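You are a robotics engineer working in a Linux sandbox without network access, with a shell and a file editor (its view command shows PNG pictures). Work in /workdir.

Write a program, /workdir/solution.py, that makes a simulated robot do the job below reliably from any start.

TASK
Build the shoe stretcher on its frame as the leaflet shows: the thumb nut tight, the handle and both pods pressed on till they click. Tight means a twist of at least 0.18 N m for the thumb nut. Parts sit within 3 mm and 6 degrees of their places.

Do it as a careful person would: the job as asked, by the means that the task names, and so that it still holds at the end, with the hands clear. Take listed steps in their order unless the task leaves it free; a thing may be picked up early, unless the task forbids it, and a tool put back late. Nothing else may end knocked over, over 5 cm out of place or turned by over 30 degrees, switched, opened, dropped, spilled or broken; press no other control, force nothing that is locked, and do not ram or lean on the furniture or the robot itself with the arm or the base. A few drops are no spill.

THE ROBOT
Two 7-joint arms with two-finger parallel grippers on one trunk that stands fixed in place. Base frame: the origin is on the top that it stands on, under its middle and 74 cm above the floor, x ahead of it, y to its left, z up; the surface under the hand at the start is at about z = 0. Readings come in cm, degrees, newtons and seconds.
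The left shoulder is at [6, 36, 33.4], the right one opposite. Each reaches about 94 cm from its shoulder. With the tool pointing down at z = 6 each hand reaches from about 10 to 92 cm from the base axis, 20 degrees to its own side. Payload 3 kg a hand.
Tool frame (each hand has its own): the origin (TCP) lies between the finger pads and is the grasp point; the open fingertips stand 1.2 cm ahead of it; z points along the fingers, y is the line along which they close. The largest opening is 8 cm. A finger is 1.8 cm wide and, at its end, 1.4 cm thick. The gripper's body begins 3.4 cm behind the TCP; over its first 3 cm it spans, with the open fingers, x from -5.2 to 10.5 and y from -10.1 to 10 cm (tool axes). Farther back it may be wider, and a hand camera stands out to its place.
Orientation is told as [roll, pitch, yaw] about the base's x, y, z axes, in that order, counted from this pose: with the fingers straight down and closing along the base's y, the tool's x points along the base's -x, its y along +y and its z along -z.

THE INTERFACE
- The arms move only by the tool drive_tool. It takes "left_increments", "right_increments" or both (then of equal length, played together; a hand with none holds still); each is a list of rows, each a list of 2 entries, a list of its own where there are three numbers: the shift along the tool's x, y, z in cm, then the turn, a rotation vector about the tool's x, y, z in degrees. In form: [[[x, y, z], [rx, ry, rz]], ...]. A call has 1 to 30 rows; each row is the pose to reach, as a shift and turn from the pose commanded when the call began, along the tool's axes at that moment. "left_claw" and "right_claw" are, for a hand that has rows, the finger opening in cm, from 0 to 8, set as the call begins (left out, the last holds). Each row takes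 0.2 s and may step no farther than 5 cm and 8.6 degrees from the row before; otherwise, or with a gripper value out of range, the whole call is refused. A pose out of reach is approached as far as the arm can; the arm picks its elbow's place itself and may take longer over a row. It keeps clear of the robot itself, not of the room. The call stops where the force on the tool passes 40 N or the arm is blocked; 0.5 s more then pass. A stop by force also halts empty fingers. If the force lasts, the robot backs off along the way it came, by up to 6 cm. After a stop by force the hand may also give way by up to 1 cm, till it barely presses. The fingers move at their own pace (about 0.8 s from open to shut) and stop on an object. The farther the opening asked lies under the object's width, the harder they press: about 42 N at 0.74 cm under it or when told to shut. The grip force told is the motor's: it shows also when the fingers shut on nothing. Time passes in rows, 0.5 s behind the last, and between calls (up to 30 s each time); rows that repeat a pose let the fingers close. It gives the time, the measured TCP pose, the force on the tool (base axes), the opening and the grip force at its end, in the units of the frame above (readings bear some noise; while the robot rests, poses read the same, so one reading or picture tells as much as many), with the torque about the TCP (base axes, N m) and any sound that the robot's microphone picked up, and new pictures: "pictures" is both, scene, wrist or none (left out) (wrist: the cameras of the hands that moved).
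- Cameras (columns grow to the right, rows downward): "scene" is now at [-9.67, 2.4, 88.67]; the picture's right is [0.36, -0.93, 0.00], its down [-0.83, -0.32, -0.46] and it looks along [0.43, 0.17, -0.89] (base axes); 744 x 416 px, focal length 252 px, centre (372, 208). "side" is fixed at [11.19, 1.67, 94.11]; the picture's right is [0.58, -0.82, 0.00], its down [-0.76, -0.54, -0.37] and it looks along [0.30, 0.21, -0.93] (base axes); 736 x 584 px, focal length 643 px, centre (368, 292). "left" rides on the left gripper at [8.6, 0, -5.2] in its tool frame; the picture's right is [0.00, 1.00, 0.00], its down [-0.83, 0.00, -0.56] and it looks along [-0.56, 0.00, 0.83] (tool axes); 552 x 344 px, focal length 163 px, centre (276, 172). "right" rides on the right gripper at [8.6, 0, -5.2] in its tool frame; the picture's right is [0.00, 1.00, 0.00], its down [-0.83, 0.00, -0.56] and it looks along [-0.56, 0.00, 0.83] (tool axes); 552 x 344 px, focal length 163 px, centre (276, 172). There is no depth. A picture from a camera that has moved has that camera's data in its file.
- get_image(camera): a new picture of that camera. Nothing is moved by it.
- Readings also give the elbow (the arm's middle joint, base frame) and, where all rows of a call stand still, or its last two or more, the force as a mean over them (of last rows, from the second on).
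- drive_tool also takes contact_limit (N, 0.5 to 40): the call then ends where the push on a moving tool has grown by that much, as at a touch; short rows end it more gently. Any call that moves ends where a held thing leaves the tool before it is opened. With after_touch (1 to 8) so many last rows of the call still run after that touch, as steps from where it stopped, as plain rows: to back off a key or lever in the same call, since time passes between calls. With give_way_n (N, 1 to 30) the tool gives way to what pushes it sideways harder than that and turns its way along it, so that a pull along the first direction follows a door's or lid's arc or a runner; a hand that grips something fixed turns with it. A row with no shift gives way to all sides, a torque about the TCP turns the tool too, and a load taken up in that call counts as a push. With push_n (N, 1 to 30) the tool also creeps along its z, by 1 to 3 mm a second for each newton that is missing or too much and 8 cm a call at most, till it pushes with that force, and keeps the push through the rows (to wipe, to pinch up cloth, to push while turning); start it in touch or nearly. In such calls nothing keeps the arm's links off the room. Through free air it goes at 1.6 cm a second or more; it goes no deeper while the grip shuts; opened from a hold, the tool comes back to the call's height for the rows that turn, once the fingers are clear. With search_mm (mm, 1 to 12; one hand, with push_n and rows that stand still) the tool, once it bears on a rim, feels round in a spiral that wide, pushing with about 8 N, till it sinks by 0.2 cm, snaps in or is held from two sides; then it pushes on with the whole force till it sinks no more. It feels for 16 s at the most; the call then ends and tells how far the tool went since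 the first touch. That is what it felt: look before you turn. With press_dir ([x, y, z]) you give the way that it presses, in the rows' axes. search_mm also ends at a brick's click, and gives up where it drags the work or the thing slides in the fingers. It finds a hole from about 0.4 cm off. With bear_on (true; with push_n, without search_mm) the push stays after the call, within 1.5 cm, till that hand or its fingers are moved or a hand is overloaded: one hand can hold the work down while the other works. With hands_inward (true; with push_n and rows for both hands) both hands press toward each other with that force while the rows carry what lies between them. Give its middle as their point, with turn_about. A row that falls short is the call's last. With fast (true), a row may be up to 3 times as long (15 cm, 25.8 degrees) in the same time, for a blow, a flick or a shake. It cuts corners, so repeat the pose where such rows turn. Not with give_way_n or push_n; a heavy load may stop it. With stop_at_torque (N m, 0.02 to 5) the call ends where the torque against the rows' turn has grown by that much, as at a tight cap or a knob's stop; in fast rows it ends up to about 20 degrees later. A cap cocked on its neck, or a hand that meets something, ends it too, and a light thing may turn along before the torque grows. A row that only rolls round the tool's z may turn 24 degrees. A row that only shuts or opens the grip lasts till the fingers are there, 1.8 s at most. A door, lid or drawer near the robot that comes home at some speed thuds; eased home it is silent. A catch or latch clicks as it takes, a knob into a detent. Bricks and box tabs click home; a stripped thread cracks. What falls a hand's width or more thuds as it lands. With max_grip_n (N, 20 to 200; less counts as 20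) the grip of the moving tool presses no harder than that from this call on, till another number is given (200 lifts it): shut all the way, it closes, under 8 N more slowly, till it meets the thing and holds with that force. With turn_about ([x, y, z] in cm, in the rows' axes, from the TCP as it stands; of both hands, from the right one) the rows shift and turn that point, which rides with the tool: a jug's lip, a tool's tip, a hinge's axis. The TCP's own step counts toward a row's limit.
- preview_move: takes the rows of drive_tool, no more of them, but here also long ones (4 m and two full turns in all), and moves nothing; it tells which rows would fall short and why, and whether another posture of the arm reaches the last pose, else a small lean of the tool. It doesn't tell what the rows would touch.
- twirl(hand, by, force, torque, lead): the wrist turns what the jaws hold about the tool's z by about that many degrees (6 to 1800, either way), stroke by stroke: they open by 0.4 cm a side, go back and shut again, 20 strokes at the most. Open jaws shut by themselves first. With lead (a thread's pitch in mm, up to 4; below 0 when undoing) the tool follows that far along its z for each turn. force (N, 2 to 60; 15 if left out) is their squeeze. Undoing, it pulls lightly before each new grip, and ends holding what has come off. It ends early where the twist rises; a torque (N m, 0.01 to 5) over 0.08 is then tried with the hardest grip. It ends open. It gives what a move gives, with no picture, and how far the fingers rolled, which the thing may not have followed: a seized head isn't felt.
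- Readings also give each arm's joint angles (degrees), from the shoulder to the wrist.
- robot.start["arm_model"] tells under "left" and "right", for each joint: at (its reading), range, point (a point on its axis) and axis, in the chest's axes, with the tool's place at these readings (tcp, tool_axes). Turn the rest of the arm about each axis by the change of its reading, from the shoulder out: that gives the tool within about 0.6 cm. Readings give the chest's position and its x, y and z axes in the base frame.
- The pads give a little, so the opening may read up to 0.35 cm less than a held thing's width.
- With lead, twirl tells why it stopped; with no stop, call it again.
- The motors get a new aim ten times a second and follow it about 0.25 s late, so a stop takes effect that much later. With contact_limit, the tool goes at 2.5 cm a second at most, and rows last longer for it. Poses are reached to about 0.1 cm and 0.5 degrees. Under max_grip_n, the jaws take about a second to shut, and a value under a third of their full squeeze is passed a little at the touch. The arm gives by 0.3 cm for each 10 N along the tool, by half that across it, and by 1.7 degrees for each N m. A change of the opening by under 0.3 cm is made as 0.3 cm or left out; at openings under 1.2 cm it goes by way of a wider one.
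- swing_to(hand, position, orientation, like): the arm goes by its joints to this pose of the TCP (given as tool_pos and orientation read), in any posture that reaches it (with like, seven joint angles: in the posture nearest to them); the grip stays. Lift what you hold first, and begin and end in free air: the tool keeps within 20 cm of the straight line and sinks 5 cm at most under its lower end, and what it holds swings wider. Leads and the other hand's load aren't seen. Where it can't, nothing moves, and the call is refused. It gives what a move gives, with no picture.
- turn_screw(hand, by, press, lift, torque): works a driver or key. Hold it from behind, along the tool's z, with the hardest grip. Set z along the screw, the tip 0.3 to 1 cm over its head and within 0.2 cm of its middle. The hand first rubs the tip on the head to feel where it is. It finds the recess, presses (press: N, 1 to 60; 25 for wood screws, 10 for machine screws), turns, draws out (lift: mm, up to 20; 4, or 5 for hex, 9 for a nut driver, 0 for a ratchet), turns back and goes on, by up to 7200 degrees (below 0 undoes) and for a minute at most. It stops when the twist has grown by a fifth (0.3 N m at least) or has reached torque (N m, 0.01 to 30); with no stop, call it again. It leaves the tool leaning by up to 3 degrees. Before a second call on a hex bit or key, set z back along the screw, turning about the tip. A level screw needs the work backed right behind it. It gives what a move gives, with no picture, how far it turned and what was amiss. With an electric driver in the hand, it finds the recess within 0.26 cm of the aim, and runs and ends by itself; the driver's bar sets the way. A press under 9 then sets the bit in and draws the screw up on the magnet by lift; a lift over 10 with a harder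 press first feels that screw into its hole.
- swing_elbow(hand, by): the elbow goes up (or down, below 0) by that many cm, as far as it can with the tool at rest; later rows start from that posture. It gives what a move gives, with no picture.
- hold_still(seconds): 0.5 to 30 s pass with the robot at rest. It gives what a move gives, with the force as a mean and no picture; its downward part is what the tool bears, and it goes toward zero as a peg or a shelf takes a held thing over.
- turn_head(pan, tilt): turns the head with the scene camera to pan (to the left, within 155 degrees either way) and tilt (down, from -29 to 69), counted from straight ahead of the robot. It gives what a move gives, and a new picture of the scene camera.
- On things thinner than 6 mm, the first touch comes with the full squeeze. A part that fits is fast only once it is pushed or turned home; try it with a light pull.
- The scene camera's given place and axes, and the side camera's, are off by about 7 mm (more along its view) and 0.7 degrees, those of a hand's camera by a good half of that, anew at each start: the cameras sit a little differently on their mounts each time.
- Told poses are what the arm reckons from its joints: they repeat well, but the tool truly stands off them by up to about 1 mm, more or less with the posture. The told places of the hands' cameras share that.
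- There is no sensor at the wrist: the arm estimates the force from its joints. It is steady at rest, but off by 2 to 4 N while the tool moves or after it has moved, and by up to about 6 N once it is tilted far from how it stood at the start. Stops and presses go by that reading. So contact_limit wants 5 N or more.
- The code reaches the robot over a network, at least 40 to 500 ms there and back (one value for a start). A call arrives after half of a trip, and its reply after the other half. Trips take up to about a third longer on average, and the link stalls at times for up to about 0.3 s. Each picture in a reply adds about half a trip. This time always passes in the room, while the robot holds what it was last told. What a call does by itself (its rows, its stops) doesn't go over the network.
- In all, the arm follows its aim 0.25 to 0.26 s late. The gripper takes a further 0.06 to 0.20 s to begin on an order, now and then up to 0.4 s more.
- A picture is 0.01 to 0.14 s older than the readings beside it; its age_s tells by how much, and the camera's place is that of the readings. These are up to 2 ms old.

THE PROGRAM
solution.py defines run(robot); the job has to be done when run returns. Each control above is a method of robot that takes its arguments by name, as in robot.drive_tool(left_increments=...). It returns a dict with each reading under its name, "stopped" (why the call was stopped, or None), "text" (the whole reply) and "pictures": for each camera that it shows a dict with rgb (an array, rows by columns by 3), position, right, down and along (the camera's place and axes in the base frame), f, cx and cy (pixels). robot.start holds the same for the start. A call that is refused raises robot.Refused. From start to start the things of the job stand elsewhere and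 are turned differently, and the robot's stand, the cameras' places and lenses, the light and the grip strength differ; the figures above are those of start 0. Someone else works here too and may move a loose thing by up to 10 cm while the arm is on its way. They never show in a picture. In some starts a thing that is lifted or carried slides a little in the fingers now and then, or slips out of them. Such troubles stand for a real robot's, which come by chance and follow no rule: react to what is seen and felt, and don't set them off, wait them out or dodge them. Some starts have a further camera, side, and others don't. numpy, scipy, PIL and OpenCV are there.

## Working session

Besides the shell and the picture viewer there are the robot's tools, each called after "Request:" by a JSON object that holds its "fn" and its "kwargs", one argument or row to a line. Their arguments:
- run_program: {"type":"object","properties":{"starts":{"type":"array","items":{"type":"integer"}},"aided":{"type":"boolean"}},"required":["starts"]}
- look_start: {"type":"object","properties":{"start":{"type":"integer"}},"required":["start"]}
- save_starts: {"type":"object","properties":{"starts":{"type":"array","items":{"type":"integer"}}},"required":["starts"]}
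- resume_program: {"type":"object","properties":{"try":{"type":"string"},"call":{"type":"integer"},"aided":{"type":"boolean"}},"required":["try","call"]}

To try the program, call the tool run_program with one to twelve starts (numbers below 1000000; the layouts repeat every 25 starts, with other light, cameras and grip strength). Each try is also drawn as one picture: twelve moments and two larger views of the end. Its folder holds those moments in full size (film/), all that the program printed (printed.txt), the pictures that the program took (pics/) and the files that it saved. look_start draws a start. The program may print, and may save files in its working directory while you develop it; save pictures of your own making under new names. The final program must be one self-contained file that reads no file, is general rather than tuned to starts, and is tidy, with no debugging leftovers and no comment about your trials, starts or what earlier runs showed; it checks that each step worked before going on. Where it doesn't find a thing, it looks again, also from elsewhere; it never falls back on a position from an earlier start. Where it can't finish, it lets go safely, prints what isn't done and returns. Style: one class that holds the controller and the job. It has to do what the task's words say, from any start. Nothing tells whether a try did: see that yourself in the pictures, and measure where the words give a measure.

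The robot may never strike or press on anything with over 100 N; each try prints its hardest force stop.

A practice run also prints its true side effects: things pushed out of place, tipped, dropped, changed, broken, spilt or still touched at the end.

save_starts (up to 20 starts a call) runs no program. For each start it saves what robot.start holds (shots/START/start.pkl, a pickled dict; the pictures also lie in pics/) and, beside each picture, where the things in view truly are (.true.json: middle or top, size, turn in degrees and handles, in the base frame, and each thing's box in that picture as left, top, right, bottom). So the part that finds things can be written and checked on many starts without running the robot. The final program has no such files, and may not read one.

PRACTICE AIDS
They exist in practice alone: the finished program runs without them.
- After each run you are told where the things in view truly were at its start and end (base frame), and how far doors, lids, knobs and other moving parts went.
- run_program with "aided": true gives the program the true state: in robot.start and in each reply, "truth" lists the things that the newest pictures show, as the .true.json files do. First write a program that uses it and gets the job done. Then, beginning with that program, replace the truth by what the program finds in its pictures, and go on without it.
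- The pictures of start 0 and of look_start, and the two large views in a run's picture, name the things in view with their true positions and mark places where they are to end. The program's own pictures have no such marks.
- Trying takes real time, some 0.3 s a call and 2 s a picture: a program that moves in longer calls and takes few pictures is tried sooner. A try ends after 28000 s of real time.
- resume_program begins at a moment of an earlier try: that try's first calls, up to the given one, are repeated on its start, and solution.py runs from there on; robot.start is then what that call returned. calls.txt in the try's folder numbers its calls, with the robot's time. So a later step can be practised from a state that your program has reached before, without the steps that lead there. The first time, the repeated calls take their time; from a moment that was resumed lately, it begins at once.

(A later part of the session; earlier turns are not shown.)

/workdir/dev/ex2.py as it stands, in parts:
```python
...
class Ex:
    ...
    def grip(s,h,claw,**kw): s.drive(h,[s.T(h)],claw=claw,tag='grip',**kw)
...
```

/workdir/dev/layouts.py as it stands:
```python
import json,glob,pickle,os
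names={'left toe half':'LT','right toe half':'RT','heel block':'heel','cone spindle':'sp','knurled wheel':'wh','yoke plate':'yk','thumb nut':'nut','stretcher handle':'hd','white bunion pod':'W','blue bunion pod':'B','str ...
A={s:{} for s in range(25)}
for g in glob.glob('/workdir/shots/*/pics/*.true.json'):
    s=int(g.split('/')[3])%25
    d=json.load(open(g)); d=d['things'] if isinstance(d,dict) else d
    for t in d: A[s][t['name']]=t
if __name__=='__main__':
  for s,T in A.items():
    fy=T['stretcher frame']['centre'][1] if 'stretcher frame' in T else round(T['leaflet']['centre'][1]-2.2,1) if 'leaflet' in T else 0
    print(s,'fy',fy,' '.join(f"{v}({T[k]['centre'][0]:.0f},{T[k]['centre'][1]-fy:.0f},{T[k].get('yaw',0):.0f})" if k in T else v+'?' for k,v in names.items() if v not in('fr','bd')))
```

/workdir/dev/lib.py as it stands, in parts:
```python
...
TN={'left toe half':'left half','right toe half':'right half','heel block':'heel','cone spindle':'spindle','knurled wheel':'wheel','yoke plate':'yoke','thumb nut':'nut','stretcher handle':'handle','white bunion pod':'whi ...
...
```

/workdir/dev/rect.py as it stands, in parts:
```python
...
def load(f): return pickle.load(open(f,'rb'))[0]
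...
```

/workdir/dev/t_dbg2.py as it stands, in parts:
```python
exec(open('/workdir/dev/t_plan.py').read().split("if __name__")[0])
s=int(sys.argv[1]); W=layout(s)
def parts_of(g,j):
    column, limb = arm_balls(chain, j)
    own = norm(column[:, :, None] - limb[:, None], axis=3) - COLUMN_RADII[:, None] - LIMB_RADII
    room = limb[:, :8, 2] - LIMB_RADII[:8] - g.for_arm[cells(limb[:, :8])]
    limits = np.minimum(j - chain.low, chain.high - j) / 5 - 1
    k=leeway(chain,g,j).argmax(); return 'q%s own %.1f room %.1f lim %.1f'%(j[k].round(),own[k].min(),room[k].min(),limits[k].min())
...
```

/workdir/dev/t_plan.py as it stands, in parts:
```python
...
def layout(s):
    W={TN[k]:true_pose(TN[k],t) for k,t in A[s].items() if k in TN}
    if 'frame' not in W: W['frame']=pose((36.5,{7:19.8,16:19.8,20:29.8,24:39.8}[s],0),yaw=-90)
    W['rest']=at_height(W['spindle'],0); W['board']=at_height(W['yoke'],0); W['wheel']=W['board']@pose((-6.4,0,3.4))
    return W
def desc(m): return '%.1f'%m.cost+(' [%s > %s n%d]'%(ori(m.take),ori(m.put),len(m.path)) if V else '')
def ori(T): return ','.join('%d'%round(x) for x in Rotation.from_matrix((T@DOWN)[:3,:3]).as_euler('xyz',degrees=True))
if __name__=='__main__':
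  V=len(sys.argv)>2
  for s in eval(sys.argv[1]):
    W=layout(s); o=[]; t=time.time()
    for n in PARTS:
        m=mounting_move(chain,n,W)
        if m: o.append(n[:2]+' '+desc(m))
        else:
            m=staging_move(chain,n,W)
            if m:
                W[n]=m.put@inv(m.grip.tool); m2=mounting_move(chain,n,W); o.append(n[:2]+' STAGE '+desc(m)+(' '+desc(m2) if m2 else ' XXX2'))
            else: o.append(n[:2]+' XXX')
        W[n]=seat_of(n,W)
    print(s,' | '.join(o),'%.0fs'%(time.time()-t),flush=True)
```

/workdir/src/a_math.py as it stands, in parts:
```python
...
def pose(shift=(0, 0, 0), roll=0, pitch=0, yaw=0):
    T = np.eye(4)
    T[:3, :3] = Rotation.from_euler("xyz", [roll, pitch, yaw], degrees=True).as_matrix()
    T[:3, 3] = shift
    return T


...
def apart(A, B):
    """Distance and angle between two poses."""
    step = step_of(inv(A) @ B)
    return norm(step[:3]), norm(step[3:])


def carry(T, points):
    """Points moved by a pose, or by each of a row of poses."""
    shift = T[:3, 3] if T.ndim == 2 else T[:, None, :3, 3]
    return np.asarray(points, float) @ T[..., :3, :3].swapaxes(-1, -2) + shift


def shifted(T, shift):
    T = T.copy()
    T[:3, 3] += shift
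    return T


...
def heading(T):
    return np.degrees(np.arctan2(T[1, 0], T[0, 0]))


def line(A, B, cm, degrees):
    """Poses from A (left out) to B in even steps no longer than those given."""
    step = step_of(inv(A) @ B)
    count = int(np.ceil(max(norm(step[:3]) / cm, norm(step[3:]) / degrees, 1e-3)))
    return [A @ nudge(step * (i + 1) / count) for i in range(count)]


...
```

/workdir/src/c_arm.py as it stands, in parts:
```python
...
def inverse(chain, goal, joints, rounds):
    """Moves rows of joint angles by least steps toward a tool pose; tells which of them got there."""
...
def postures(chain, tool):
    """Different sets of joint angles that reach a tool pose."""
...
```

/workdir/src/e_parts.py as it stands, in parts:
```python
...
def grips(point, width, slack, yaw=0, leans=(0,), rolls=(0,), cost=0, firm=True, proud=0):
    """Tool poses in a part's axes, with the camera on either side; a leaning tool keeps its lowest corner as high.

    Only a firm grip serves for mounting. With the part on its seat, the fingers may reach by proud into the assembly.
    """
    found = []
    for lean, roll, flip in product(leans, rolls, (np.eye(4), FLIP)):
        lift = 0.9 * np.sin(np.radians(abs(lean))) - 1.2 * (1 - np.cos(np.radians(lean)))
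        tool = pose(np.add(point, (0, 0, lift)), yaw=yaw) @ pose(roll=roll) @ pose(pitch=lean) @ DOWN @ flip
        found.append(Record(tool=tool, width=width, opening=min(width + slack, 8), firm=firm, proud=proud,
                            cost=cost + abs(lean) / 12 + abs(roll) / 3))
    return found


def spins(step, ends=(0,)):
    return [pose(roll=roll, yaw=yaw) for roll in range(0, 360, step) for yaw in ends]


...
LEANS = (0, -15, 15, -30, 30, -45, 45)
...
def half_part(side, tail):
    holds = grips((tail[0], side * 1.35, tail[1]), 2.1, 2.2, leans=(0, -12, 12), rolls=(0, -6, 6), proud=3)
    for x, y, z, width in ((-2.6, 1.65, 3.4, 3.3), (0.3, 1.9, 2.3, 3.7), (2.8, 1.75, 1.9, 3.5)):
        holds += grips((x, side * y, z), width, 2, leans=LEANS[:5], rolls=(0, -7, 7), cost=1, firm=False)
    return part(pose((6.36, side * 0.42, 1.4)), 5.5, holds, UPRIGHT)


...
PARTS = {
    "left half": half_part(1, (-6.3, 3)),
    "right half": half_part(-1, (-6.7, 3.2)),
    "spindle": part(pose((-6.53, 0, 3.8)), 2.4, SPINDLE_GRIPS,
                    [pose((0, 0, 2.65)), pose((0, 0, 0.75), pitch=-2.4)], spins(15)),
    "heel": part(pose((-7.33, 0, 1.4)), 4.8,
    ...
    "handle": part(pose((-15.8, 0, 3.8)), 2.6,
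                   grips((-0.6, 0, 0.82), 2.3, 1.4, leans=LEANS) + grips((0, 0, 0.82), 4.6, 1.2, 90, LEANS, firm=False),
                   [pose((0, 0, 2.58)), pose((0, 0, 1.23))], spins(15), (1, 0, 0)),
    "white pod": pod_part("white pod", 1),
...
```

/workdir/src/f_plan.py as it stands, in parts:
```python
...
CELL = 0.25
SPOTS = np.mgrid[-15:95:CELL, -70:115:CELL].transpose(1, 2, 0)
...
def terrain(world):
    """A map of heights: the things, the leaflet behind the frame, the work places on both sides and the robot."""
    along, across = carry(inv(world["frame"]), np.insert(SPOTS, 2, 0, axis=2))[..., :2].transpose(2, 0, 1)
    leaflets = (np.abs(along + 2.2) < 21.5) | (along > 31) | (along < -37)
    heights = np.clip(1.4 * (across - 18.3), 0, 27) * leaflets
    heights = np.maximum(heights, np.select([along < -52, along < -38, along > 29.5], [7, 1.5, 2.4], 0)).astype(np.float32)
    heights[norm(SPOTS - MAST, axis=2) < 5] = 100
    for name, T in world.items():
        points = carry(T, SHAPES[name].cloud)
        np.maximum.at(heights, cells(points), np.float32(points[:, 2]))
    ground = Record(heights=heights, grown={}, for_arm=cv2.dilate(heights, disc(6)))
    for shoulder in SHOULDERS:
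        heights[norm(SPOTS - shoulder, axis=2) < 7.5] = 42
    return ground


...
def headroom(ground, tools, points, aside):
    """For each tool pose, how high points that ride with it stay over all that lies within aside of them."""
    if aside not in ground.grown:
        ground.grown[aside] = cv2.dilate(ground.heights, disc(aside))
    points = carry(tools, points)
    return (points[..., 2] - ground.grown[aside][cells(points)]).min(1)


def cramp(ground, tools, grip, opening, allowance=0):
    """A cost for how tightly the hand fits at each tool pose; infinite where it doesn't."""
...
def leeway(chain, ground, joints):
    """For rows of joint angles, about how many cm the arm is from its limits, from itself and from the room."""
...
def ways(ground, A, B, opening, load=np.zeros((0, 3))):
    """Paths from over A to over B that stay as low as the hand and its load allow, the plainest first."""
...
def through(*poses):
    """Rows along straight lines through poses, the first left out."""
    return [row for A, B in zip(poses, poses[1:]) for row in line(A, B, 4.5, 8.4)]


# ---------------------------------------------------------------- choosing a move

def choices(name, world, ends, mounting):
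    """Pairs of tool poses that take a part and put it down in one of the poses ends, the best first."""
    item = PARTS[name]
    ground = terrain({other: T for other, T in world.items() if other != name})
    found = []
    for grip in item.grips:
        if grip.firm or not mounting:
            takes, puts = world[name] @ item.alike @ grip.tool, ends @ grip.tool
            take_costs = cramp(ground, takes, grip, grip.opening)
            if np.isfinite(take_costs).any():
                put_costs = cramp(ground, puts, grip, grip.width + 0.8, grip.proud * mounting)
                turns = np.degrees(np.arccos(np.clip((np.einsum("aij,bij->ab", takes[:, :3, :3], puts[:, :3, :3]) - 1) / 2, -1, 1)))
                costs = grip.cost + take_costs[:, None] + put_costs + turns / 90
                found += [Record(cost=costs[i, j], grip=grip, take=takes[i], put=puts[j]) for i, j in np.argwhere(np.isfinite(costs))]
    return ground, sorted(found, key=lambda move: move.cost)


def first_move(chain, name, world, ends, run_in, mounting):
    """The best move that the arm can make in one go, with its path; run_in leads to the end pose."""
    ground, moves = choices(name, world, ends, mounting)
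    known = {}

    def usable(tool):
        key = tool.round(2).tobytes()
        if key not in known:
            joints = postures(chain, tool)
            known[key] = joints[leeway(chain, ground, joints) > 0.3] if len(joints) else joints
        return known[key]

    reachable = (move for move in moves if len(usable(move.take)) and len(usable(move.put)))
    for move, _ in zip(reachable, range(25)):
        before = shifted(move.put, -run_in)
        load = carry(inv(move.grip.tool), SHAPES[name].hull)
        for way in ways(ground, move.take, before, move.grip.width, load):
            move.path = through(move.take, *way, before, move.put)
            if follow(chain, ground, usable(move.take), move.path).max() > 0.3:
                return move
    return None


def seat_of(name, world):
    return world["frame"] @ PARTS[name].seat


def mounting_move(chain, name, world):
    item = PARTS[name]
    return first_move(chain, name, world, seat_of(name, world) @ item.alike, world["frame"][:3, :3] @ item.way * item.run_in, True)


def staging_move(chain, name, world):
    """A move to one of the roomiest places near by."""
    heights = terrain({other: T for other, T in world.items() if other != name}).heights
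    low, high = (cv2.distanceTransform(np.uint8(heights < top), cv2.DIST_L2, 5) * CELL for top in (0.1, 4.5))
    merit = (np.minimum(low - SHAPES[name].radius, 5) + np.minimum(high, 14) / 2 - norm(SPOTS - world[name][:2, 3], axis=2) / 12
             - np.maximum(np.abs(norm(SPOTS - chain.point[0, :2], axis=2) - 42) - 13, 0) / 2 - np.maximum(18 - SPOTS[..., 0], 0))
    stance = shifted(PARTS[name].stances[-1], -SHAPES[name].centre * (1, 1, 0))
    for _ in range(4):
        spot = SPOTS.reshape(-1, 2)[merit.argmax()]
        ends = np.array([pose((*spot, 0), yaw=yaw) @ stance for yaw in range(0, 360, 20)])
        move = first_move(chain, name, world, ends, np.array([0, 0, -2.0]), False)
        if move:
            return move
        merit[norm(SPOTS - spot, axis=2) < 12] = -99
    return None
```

```bash
cd /workdir; python - <<'E'
s=open('dev/t_plan.py').read()
s=s.replace("{7:19.8,16:19.8,20:29.8,24:39.8}[s]","(lambda y:y if y>0 else y+55)(A[s]['leaflet']['centre'][1]-2.2)")
open('dev/t_plan.py','w').write(s)
E
export OMP_NUM_THREADS=1; python dev/t_dbg2.py 2 handle; python - <<'E'
exec(open('/workdir/dev/t_plan.py').read().split("if __name__")[0])
W=layout(2)
for n in list(PARTS)[:7]: W[n]=seat_of(n,W)
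g,moves=choices('handle',W,seat_of('handle',W)@PARTS['handle'].alike,True)
m=moves[0]; j=postures(chain,m.take); l=leeway(chain,g,j); j=j[np.argsort(-l)[:5]]; print(j.round())
before=shifted(m.put,(0,2.6,0)); way=next(ways(g,m.take,before,2.3,carry(inv(m.grip.tool),SHAPES['handle'].hull)))
for T in through(m.take,*way,before,m.put):
    j,th=inverse(chain,T,j,4); print(T[:3,3].round(1),th*1,leeway(chain,g,j).round(1),j[0].round(),j[2].round())
E
```

```text
handle 38
 1.0 0,0,-93 0,0,-90
     50 q[ -20.   12.    2.  169. -124.    1.   13.] own -1.6 room 15.4 lim 0.1
     58 q[-66.  31.  64. 160. -80.  28. -17.] own 4.4 room 12.9 lim 1.8

 1.0 0,0,87 0,0,90
     38 q[ 22.  13.   3. 167. 131.  -1. -19.] own -1.7 room 13.5 lim 0.4
     71 q[104.  33. -65. 160.  82.  30.  52.] own 8.4 room 12.3 lim 1.8

 2.3 0,-15,-93 0,-15,-90
     30 q[ -59.   16.   67.  172.  105.    0. -191.] own -1.6 room 14.9 lim -0.7
     69 q[  -9.   24.    7.  144. -137.  -18.   45.] own 11.1 room 15.5 lim 2.0

[[ -20.   12.    2.  169. -124.    1.   13.]
 [  21.   13.    3.  167.  131.   -1. -200.]
 [ -47.   12.   25.  171. -116.    6.    0.]
 [ -15.   12.   -2.  167. -129.   -0.   20.]
 [  28.   12.   -2.  168.  127.    0. -193.]]Traceback (most recent call last):
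  File "<stdin>", line 6, in <module>
StopIteration
```

```bash
cd /workdir; python - <<'E'
s=open('src/e_parts.py').read()
s=s.replace("grips((-0.6, 0, 0.82), 2.3, 1.4, leans=LEANS) + grips((0, 0, 0.82), 4.6, 1.2, 90, LEANS, firm=False),",
"grips((-0.6, 0, 0.82), 2.3, 1.4, leans=LEANS) + grips((-1.85, 0, 0.3), 2.3, 1.4, leans=LEANS, cost=0.5)\n                   + grips((0, 0, 0.82), 4.6, 1.2, 90, LEANS, firm=False),")
s=s.replace("spins(15), (1, 0, 0))","spins(10), (1, 0, 0))")
open('src/e_parts.py','w').write(s)
E
cat > dev/t_dbg3.py <<'E'
exec(open('/workdir/dev/t_dbg2.py').read().split("for n,it")[0])
for n,it in PARTS.items():
    if any(a in n for a in sys.argv[2:]):
        g=terrain({k:T for k,T in W.items() if k!=n}); R=[]
        for grip in it.grips:
            t=W[n]@it.alike@grip.tool; ok=(t[:,2,2]<-.15)&(np.abs(t[:,2,1])<.52); t=t[ok]
            if not len(t): continue
            tips=np.concatenate([FINGERS+w*FINGER_SIDES for w in (grip.width,grip.opening)])
            for T,h,f,c in zip(t,headroom(g,t,HAND,.25),headroom(g,t,tips,0),cramp(g,t,grip,grip.opening)): R.append((min(h-.28,(f-.04)*3),h,f,c,T,grip))
        R.sort(key=lambda r:-r[0]); print(n,W[n][:3,3],heading(W[n]),'feasible',sum(np.isfinite(r[3]) for r in R))
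        for r in R[:4]:
            j=postures(chain,r[4]); print('  hand %.2f tips %.2f c%.1f'%r[1:4],ori(r[4]),r[5].firm,parts_of(g,j) if len(j) else 'unreachable')
    W[n]=seat_of(n,W)
E
export OMP_NUM_THREADS=1; python dev/t_dbg3.py 0 nut blue;  python dev/t_dbg3.py 3 left; python dev/t_dbg3.py 13 blue; python dev/t_plan.py "[2,4]" v
```

```text
nut [42.  12.6  0.7] 0.0 feasible 0
  hand -0.41 tips 0.25 cinf 0,-15,-165 False q[ -37.   51.   57.  137.  -57.   42. -100.] own 16.1 room 9.0 lim 6.5
  hand -0.41 tips 0.25 cinf 0,-15,-165 False q[ -37.   51.   57.  137.  -57.   42. -100.] own 16.1 room 9.0 lim 6.5
  hand -0.47 tips 0.25 cinf 0,15,15 False q[ 98.  53. -62. 135.  75.  61.  -6.] own 19.4 room 9.8 lim 6.9
  hand -0.47 tips 0.25 cinf 0,15,15 False q[ 98.  53. -62. 135.  75.  61.  -6.] own 19.4 room 9.8 lim 6.9
blue pod [34.9 31.9  0.8] -4.0000000000000195 feasible 0
  hand -0.37 tips 0.20 cinf 0,16,176 True q[ -42.   22.   34.  158. -147.   15.  -48.] own 6.2 room 11.2 lim 2.1
  hand -0.43 tips 0.20 cinf 0,-16,-4 True q[  66.   25.  -39.  158.  148.   15. -119.] own 5.6 room 9.6 lim 2.1
  hand -0.55 tips 0.20 cinf 0,-12,-4 True q[  49.   22.  -25.  155.  146.    8. -123.] own 7.6 room 9.8 lim 2.6
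  hand -0.60 tips 0.20 cinf 0,12,176 True q[ -26.   21.   20.  156. -145.    8.  -46.] own 8.8 room 10.3 lim 2.7
left half [50.4 -4.1  0. ] -89.99999999999999 feasible 0
  hand -2.06 tips 0.39 cinf -7,0,90 False q[ 98.  62. -59. 114.  73.  45.  88.] own 24.3 room 12.6 lim 5.1
  hand -2.07 tips 0.39 cinf 7,0,-90 False q[ 71.  41. -29. 118.  33.  24. -71.] own 24.7 room 12.6 lim 10.2
  hand -2.28 tips 1.27 cinf -6,0,90 True q[ 97.  60. -58. 118.  74.  44.  83.] own 23.5 room 8.7 lim 6.1
  hand -2.30 tips 1.25 cinf 6,0,-90 True q[-15.  51.  50. 118. -71.  41.  -7.] own 23.0 room 11.6 lim 8.6
blue pod [62.1 38.3  0.8] 45.00000000000001 feasible 0
  hand -0.67 tips -0.29 cinf -9,20,72 False q[-13.  36.   8. 120.  38.  29.  33.] own 25.7 room -2.5 lim 9.8
  hand -0.44 tips -0.82 cinf -17,10,73 False q[ 11.  36. -11. 123.  72.  21.   9.] own 24.9 room 4.5 lim 9.3
  hand -1.01 tips -0.95 cinf -26,1,78 False q[ 57.  56. -53. 125. 114.  39.  -2.] own 22.4 room 6.0 lim 7.5
  hand -2.89 tips -0.58 cinf 15,-11,-74 False q[-43.  44.  30. 124. -72.   8. -25.] own 22.3 room 9.8 lim 7.1
2 le 0.1 [0,0,-79 > 0,0,-90 n10] | ri 0.1 [0,0,-98 > 0,0,-90 n10] | sp 2.3 [0,0,87 > 0,0,90 n8] | he 1.1 [0,0,6 > 0,0,-90 n17] | yo 0.1 [0,0,-83 > 0,0,-90 n10] | nu 3.0 [0,0,0 > 0,0,0 n8] | wh 0.1 [0,0,-83 > 0,0,-90 n7] | ha 11.8 [14,44,97 > 0,45,90 n8] | wh STAGE 4.0 [0,30,169 > 0,30,120 n10] 2.9 [0,-12,120 > 0,78,-50 n39] | bl STAGE 0.0 [0,0,84 > 0,0,80 n5] XXX2 8s
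4 le STAGE 1.1 [0,0,-109 > 0,0,-100 n10] 0.1 [0,0,-100 > 0,0,-90 n10] | ri 0.0 [0,0,-88 > 0,0,-90 n10] | sp 2.4 [0,0,-102 > 0,0,-90 n9] | he 0.1 [0,0,-85 > 0,0,-90 n13] | yo 2.0 [0,0,1 > 0,0,0 n9] | nu 0.0 [0,0,-75 > 0,0,-75 n12] | wh 0.0 [0,0,-89 > 0,0,-90 n6] | ha STAGE 0.0 [0,0,168 > 0,0,170 n8] 0.1 [0,0,-100 > 0,0,-90 n7] | wh 3.7 [0,-12,91 > 0,78,-50 n42] | bl STAGE 5.6 [0,-15,-1 > 0,-15,30 n45] XXX2 12s
```

```bash
cd /workdir; export OMP_NUM_THREADS=1; python - <<'E'
exec(open('/workdir/dev/t_plan.py').read().split("if __name__")[0])
import collections
R=collections.defaultdict(set)
for g in glob.glob('/workdir/shots/*/pics/*.true.json'):
    s=int(g.split('/')[3])%25; fy=layout(s)['frame'][1,3]
    d=json.load(open(g)); d=d['things'] if isinstance(d,dict) else d
    for t in d:
        if t['name'] not in TN and 'centre' in t and t['name'] not in('fittings board',): R[t['name']].add((round(t['centre'][0]),round(t['centre'][1]-fy),round(t['centre'][2],1),tuple(t.get('size',()))))
print(R['leaflet'])
for k,v in R.items():
    v=list(v); ys=[x[1] for x in v]
    if min(np.abs(ys))<62 and k!='leaflet': print(k,len(v),'x',min(x[0] for x in v),max(x[0] for x in v),'y',min(ys),max(ys),'z',max(x[2] for x in v),v[0][3])
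E
```

```text
{(65, 2, 13.3, (42.0, 19.3, 26.5)), (65, -53, 13.3, (42.0, 19.3, 26.5))}
wing nut 1 x 52 52 y -35 -35 z 1.2 (4.4, 1.7, 2.3)
rubber top piece 1 x 45 45 y -33 -33 z 0.4 (4.3, 4.7, 0.8)
green strap end 2 x 34 53 y 47 47 z 0.6 (1.2, 1.2, 2.6)
green strap 1 x 44 44 y 47 47 z 0.4 ()
pale lift 1 x 36 36 y -33 -33 z 0.4 (5.4, 5.5, 0.8)
red strap 1 x 44 44 y 53 53 z 0.4 ()
red strap end 2 x 36 51 y 53 53 z 0.6 (1.2, 1.2, 2.6)
spindle rest 6 x 20 28 y 10 16 z 1.2 (26.0, 5.2, 2.4)
pressure bar 1 x 52 52 y -53 -53 z 1.6 (24.0, 2.0, 0.8)
wooden caul 1 x 46 46 y -53 -53 z 1.8 (24.0, 3.6, 1.2)
bar rest 1 x 49 49 y -53 -53 z 0.6 (15.2, 9.6, 1.2)
```

```bash
cd /workdir; export OMP_NUM_THREADS=1; python - <<'E'
import json,numpy as np,cv2
c=json.load(open('start0/pics/000_side.json')); 
P,R,D,A=[np.array(c[k],float) for k in('position','right','down','along')]
im=cv2.imread('shots/0/pics/000_side.png')
# top-down rectification at z=0
xs,ys=np.meshgrid(np.arange(85,0,-.2),np.arange(100,-40,-.2),indexing='ij'); X=np.dstack([xs,ys,0*xs])-P
z=X@A; u=c['cx']+c['f']*(X@R)/z; v=c['cy']+c['f']*(X@D)/z
o=cv2.remap(im,u.astype('f4'),v.astype('f4'),cv2.INTER_LINEAR)
for y in range(-40,101,10): cv2.putText(o,str(y),(int((100-y)*5)-8,420),0,.35,(0,255,255)); cv2.line(o,(int((100-y)*5),0),(int((100-y)*5),425),(0,255,255),1) if y%20==0 else 0
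for x in range(10,81,10): cv2.putText(o,str(x),(0,int((85-x)*5)+4),0,.35,(0,255,255))
cv2.imwrite('pics/v1.png',o)
E
```

```text
(no output)
```

View /workdir/pics/v1.png

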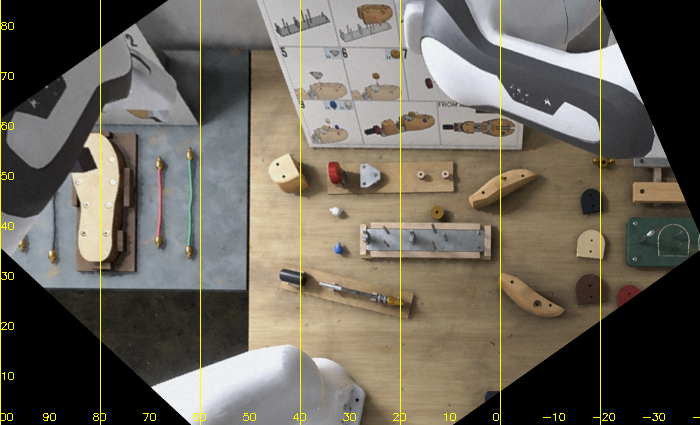

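```bash
cd /workdir; python - <<'E'
s=open('src/f_plan.py').read()
s=s.replace("(along < -37)","(along < -44)").replace("[along < -52, along < -38, along > 29.5], [7, 1.5, 2.4]","[along < -56, along < -45, along > 29.5], [7, 1.5, 2.4]")
s=s.replace("    reachable = (move for move in moves if len(usable(move.take)) and len(usable(move.put)))\n    for move, _ in zip(reachable, range(25)):",
"    reachable = (move for move in moves if len(known) < 90 and len(usable(move.take)) and len(usable(move.put)))\n    for move, _ in zip(reachable, range(15)):")
s=s.replace("found += [Record(cost=costs[i, j], grip=grip, take=takes[i], put=puts[j]) for i, j in np.argwhere(np.isfinite(costs))]",
"found += [Record(cost=costs[i, j], grip=grip, take=takes[i], put=puts[j], end=ends[j], mounting=mounting)\n                          for i, j in np.argwhere(np.isfinite(costs))]")
a=s.index('def staging_move')
s=s[:a]+'''def roomy_spots(chain, name, world):
    """Places on the table to put a part down, the roomiest near by first."""
    heights = terrain({other: T for other, T in world.items() if other != name}).heights
    heights[np.abs(SPOTS[..., 1] - world["frame"][1, 3]) > 34] += 1
    low, high = (cv2.distanceTransform(np.uint8(heights < top), cv2.DIST_L2, 5) * CELL for top in (0.1, 4.5))
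    merit = (np.minimum(low - SHAPES[name].radius, 5) + np.minimum(high, 14) / 2 - norm(SPOTS - world[name][:2, 3], axis=2) / 12
             - np.maximum(np.abs(norm(SPOTS - chain.point[0, :2], axis=2) - 42) - 13, 0) / 2 - np.maximum(18 - SPOTS[..., 0], 0))
    for _ in range(3):
        spot = SPOTS.reshape(-1, 2)[merit.argmax()]
        yield np.r_[spot, 0]
        merit[norm(SPOTS - spot, axis=2) < 12] = -99


def staging_move(chain, name, world, later):
    """A move to a roomy place from which the part can be mounted in the later world; its cost counts both."""
    stance = shifted(PARTS[name].stances[-1], -SHAPES[name].centre * (1, 1, 0))
    for spot in roomy_spots(chain, name, world):
        ends = np.array([pose(spot, yaw=yaw) @ stance for yaw in range(0, 360, 20)])
        while len(ends) and (move := first_move(chain, name, world, ends, np.array([0, 0, -2.0]), False)):
            if then := mounting_move(chain, name, {**later, name: move.end}):
                move.cost += then.cost + STAGING_COST
                return move
            ends = ends[[apart(end, move.end)[1] > 50 for end in ends]]
    return None


def next_move(chain, name, world):
    """Mounts a part, or first puts it somewhere better."""
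    moves = [mounting_move(chain, name, world)]
    if not moves[0] or moves[0].cost > STAGING_COST + 2:
        moves.append(staging_move(chain, name, world, world))
    return min(filter(None, moves), key=lambda move: move.cost, default=None)


def early_move(chain, name, world):
    """A move that gets a part out of a place that the parts before it would wall in, if it lies in one."""
    later = {**world, **{other: seat_of(other, world) for other in ORDER[:ORDER.index(name)]}}
    late = next_move(chain, name, later)
    if late and late.cost < 2 * STAGING_COST:
        return None
    early = staging_move(chain, name, world, later)
    return early if early and (not late or early.cost < late.cost - 2) else None
'''
s=s.replace("# ---------------------------------------------------------------- choosing a move\n","# ---------------------------------------------------------------- choosing a move\n\nSTAGING_COST = 4\n\n")
open('src/f_plan.py','w').write(s)
s=open('src/e_parts.py').read()
s=s.replace("leans=(0, -12, 12), rolls=(0, -6, 6), proud=3)","leans=(0, -12, 12), proud=3)")
s=s.replace("rolls=(0, -7, 7), cost=1, firm=False)","rolls=(0, -8, 8, -16, 16), cost=1, firm=False)")
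s=s.replace("abs(roll) / 3","abs(roll) / 8")
s+="ORDER = list(PARTS)\n"
open('src/e_parts.py','w').write(s)
s=open('dev/t_plan.py').read()
s=s[:s.index("if __name__")]+'''if __name__=='__main__':
  V=len(sys.argv)>2
  for s in eval(sys.argv[1]):
    W=layout(s); o=[]; t=time.time()
    for n in ('heel','nut','white pod','blue pod'):
        m=early_move(chain,n,W)
        if m: W[n]=m.end; o.append(n[:2]+' EARLY '+desc(m))
    for n in PARTS:
        m=next_move(chain,n,W)
        if m and not m.mounting: W[n]=m.end; o.append(n[:2]+' ST '+desc(m)); m=next_move(chain,n,W)
        else: o.append(n[:2]+' '+(desc(m) if m else 'XXX'))
        W[n]=seat_of(n,W)
    print(s,'|'.join(o),'%.0fs'%(time.time()-t),flush=True)
'''
open('dev/t_plan.py','w').write(s)
E
export OMP_NUM_THREADS=1; (python dev/t_plan.py "range(0,25,2)" > /tmp/o1 2>&1 & python dev/t_plan.py "range(1,25,2)" > /tmp/o2 2>&1; wait); sort -n /tmp/o1 /tmp/o2
```

```text
0 bl EARLY 8.8|le 0.3|ri 0.3|sp 1.1|he 0.3|yo 7.0|nu XXX|wh 3.0|ha 0.1|wh ST 10.2|bl 1.2 16s
1 wh EARLY 9.7|le ST 5.2|ri 4.1|sp 2.3|he 0.7|yo 2.0|nu 1.0|wh 2.2|ha 0.0|wh 2.6|bl 1.3 10s
2 le 0.1|ri 0.1|sp 2.3|he 1.1|yo 0.1|nu 3.0|wh 0.1|ha ST 4.2|wh ST 11.0|bl ST 5.7 17s
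3 le ST 25.6|ri 0.1|sp 1.0|he 1.1|yo 2.0|nu ST 4.0|wh 0.0|ha 0.0|wh 2.9|bl 1.8 20s
4 le ST 5.2|ri 0.0|sp 2.4|he 0.1|yo 2.0|nu 0.0|wh 0.0|ha ST 4.1|wh 3.7|bl ST 10.9 21s
5 le 3.0|ri 0.3|sp 2.3|he 0.9|yo 1.0|nu 1.0|wh 0.0|ha 0.0|wh ST 11.3|bl ST 8.2 16s
6 le 0.0|ri 0.2|sp ST 6.7|he 1.8|yo 1.0|nu 0.0|wh 0.0|ha 4.0|wh 5.9|bl 2.2 10s
7 le ST 5.2|ri 0.3|sp 3.4|he 0.2|yo 2.0|nu 0.0|wh 0.0|ha ST 4.9|wh ST 9.6|bl ST 6.7 23s
8 le ST 11.2|ri 0.3|sp 1.2|he 0.5|yo 2.0|nu 1.0|wh 3.0|ha ST 4.2|wh 2.3|bl 1.5 11s
9 le 0.2|ri 0.2|sp 2.4|he ST 6.8|yo 2.1|nu 0.0|wh 0.1|ha 0.1|wh ST 9.6|bl 2.0 18s
10 le 2.1|ri 0.4|sp 4.6|he 0.8|yo 2.0|nu 0.0|wh 2.2|ha 3.2|wh 5.3|bl ST 9.5 12s
11 le ST 6.2|ri ST 7.4|sp 2.4|he 0.8|yo 7.1|nu 0.0|wh 2.2|ha 3.8|wh 2.2|bl ST 10.2 21s
12 le 0.0|ri 0.3|sp 2.5|he 0.9|yo 2.1|nu 0.0|wh 0.1|ha ST 4.2|wh 2.6|bl 4.3 12s
13 le 2.0|ri 0.1|sp 2.6|he ST 5.5|yo 0.1|nu 0.0|wh 0.1|ha ST 4.5|wh ST 11.0|bl ST 14.3 62s
14 le 0.1|ri 0.1|sp 2.3|he 0.6|yo 4.4|nu 1.0|wh 2.3|ha 3.8|wh XXX|bl ST 7.0 22s
15 bl EARLY 10.9|le 1.0|ri 0.0|sp 2.4|he 0.3|yo 2.0|nu ST 5.8|wh 2.2|ha ST 4.2|wh ST 12.6|bl 1.9 17s
16 le ST 5.4|ri 0.2|sp ST 5.2|he 1.2|yo 2.0|nu 0.0|wh 3.2|ha ST 5.3|wh ST 11.8|bl ST 8.7 32s
17 le ST 10.6|ri ST 5.1|sp 2.4|he 1.6|yo 7.0|nu 0.0|wh 3.2|ha ST 4.1|wh ST 10.3|bl ST 15.5 18s
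18 le ST 12.6|ri 2.3|sp 2.4|he 0.8|yo 2.0|nu 0.0|wh 2.2|ha 4.3|wh 2.7|bl 1.4 8s
19 le 0.0|ri 1.2|sp 2.4|he 2.7|yo 7.0|nu 0.0|wh 3.0|ha ST 4.1|wh ST 11.7|bl 1.2 19s
20 le ST 11.4|ri ST 5.1|sp 9.2|he 1.8|yo 2.0|nu 0.0|wh 2.2|ha 0.1|wh 2.9|bl ST 5.4 24s
21 le 1.1|ri 1.2|sp 2.3|he 1.4|yo 0.1|nu 0.0|wh 0.1|ha 0.0|wh 5.8|bl ST 10.7 9s
22 bl EARLY 14.3|le ST 5.2|ri 0.0|sp 2.4|he 1.0|yo 3.0|nu 0.0|wh 0.0|ha ST 4.1|wh 2.9|bl 1.2 12s
23 wh EARLY 7.4|le ST 13.5|ri 5.1|sp 2.5|he 1.5|yo 0.0|nu 0.0|wh 0.0|ha ST 5.2|wh 2.9|bl ST 8.8 24s
24 le ST 20.6|ri 0.0|sp 4.5|he 1.7|yo 4.3|nu 0.0|wh 0.1|ha 0.1|wh ST 6.6|bl 2.0 10s
```

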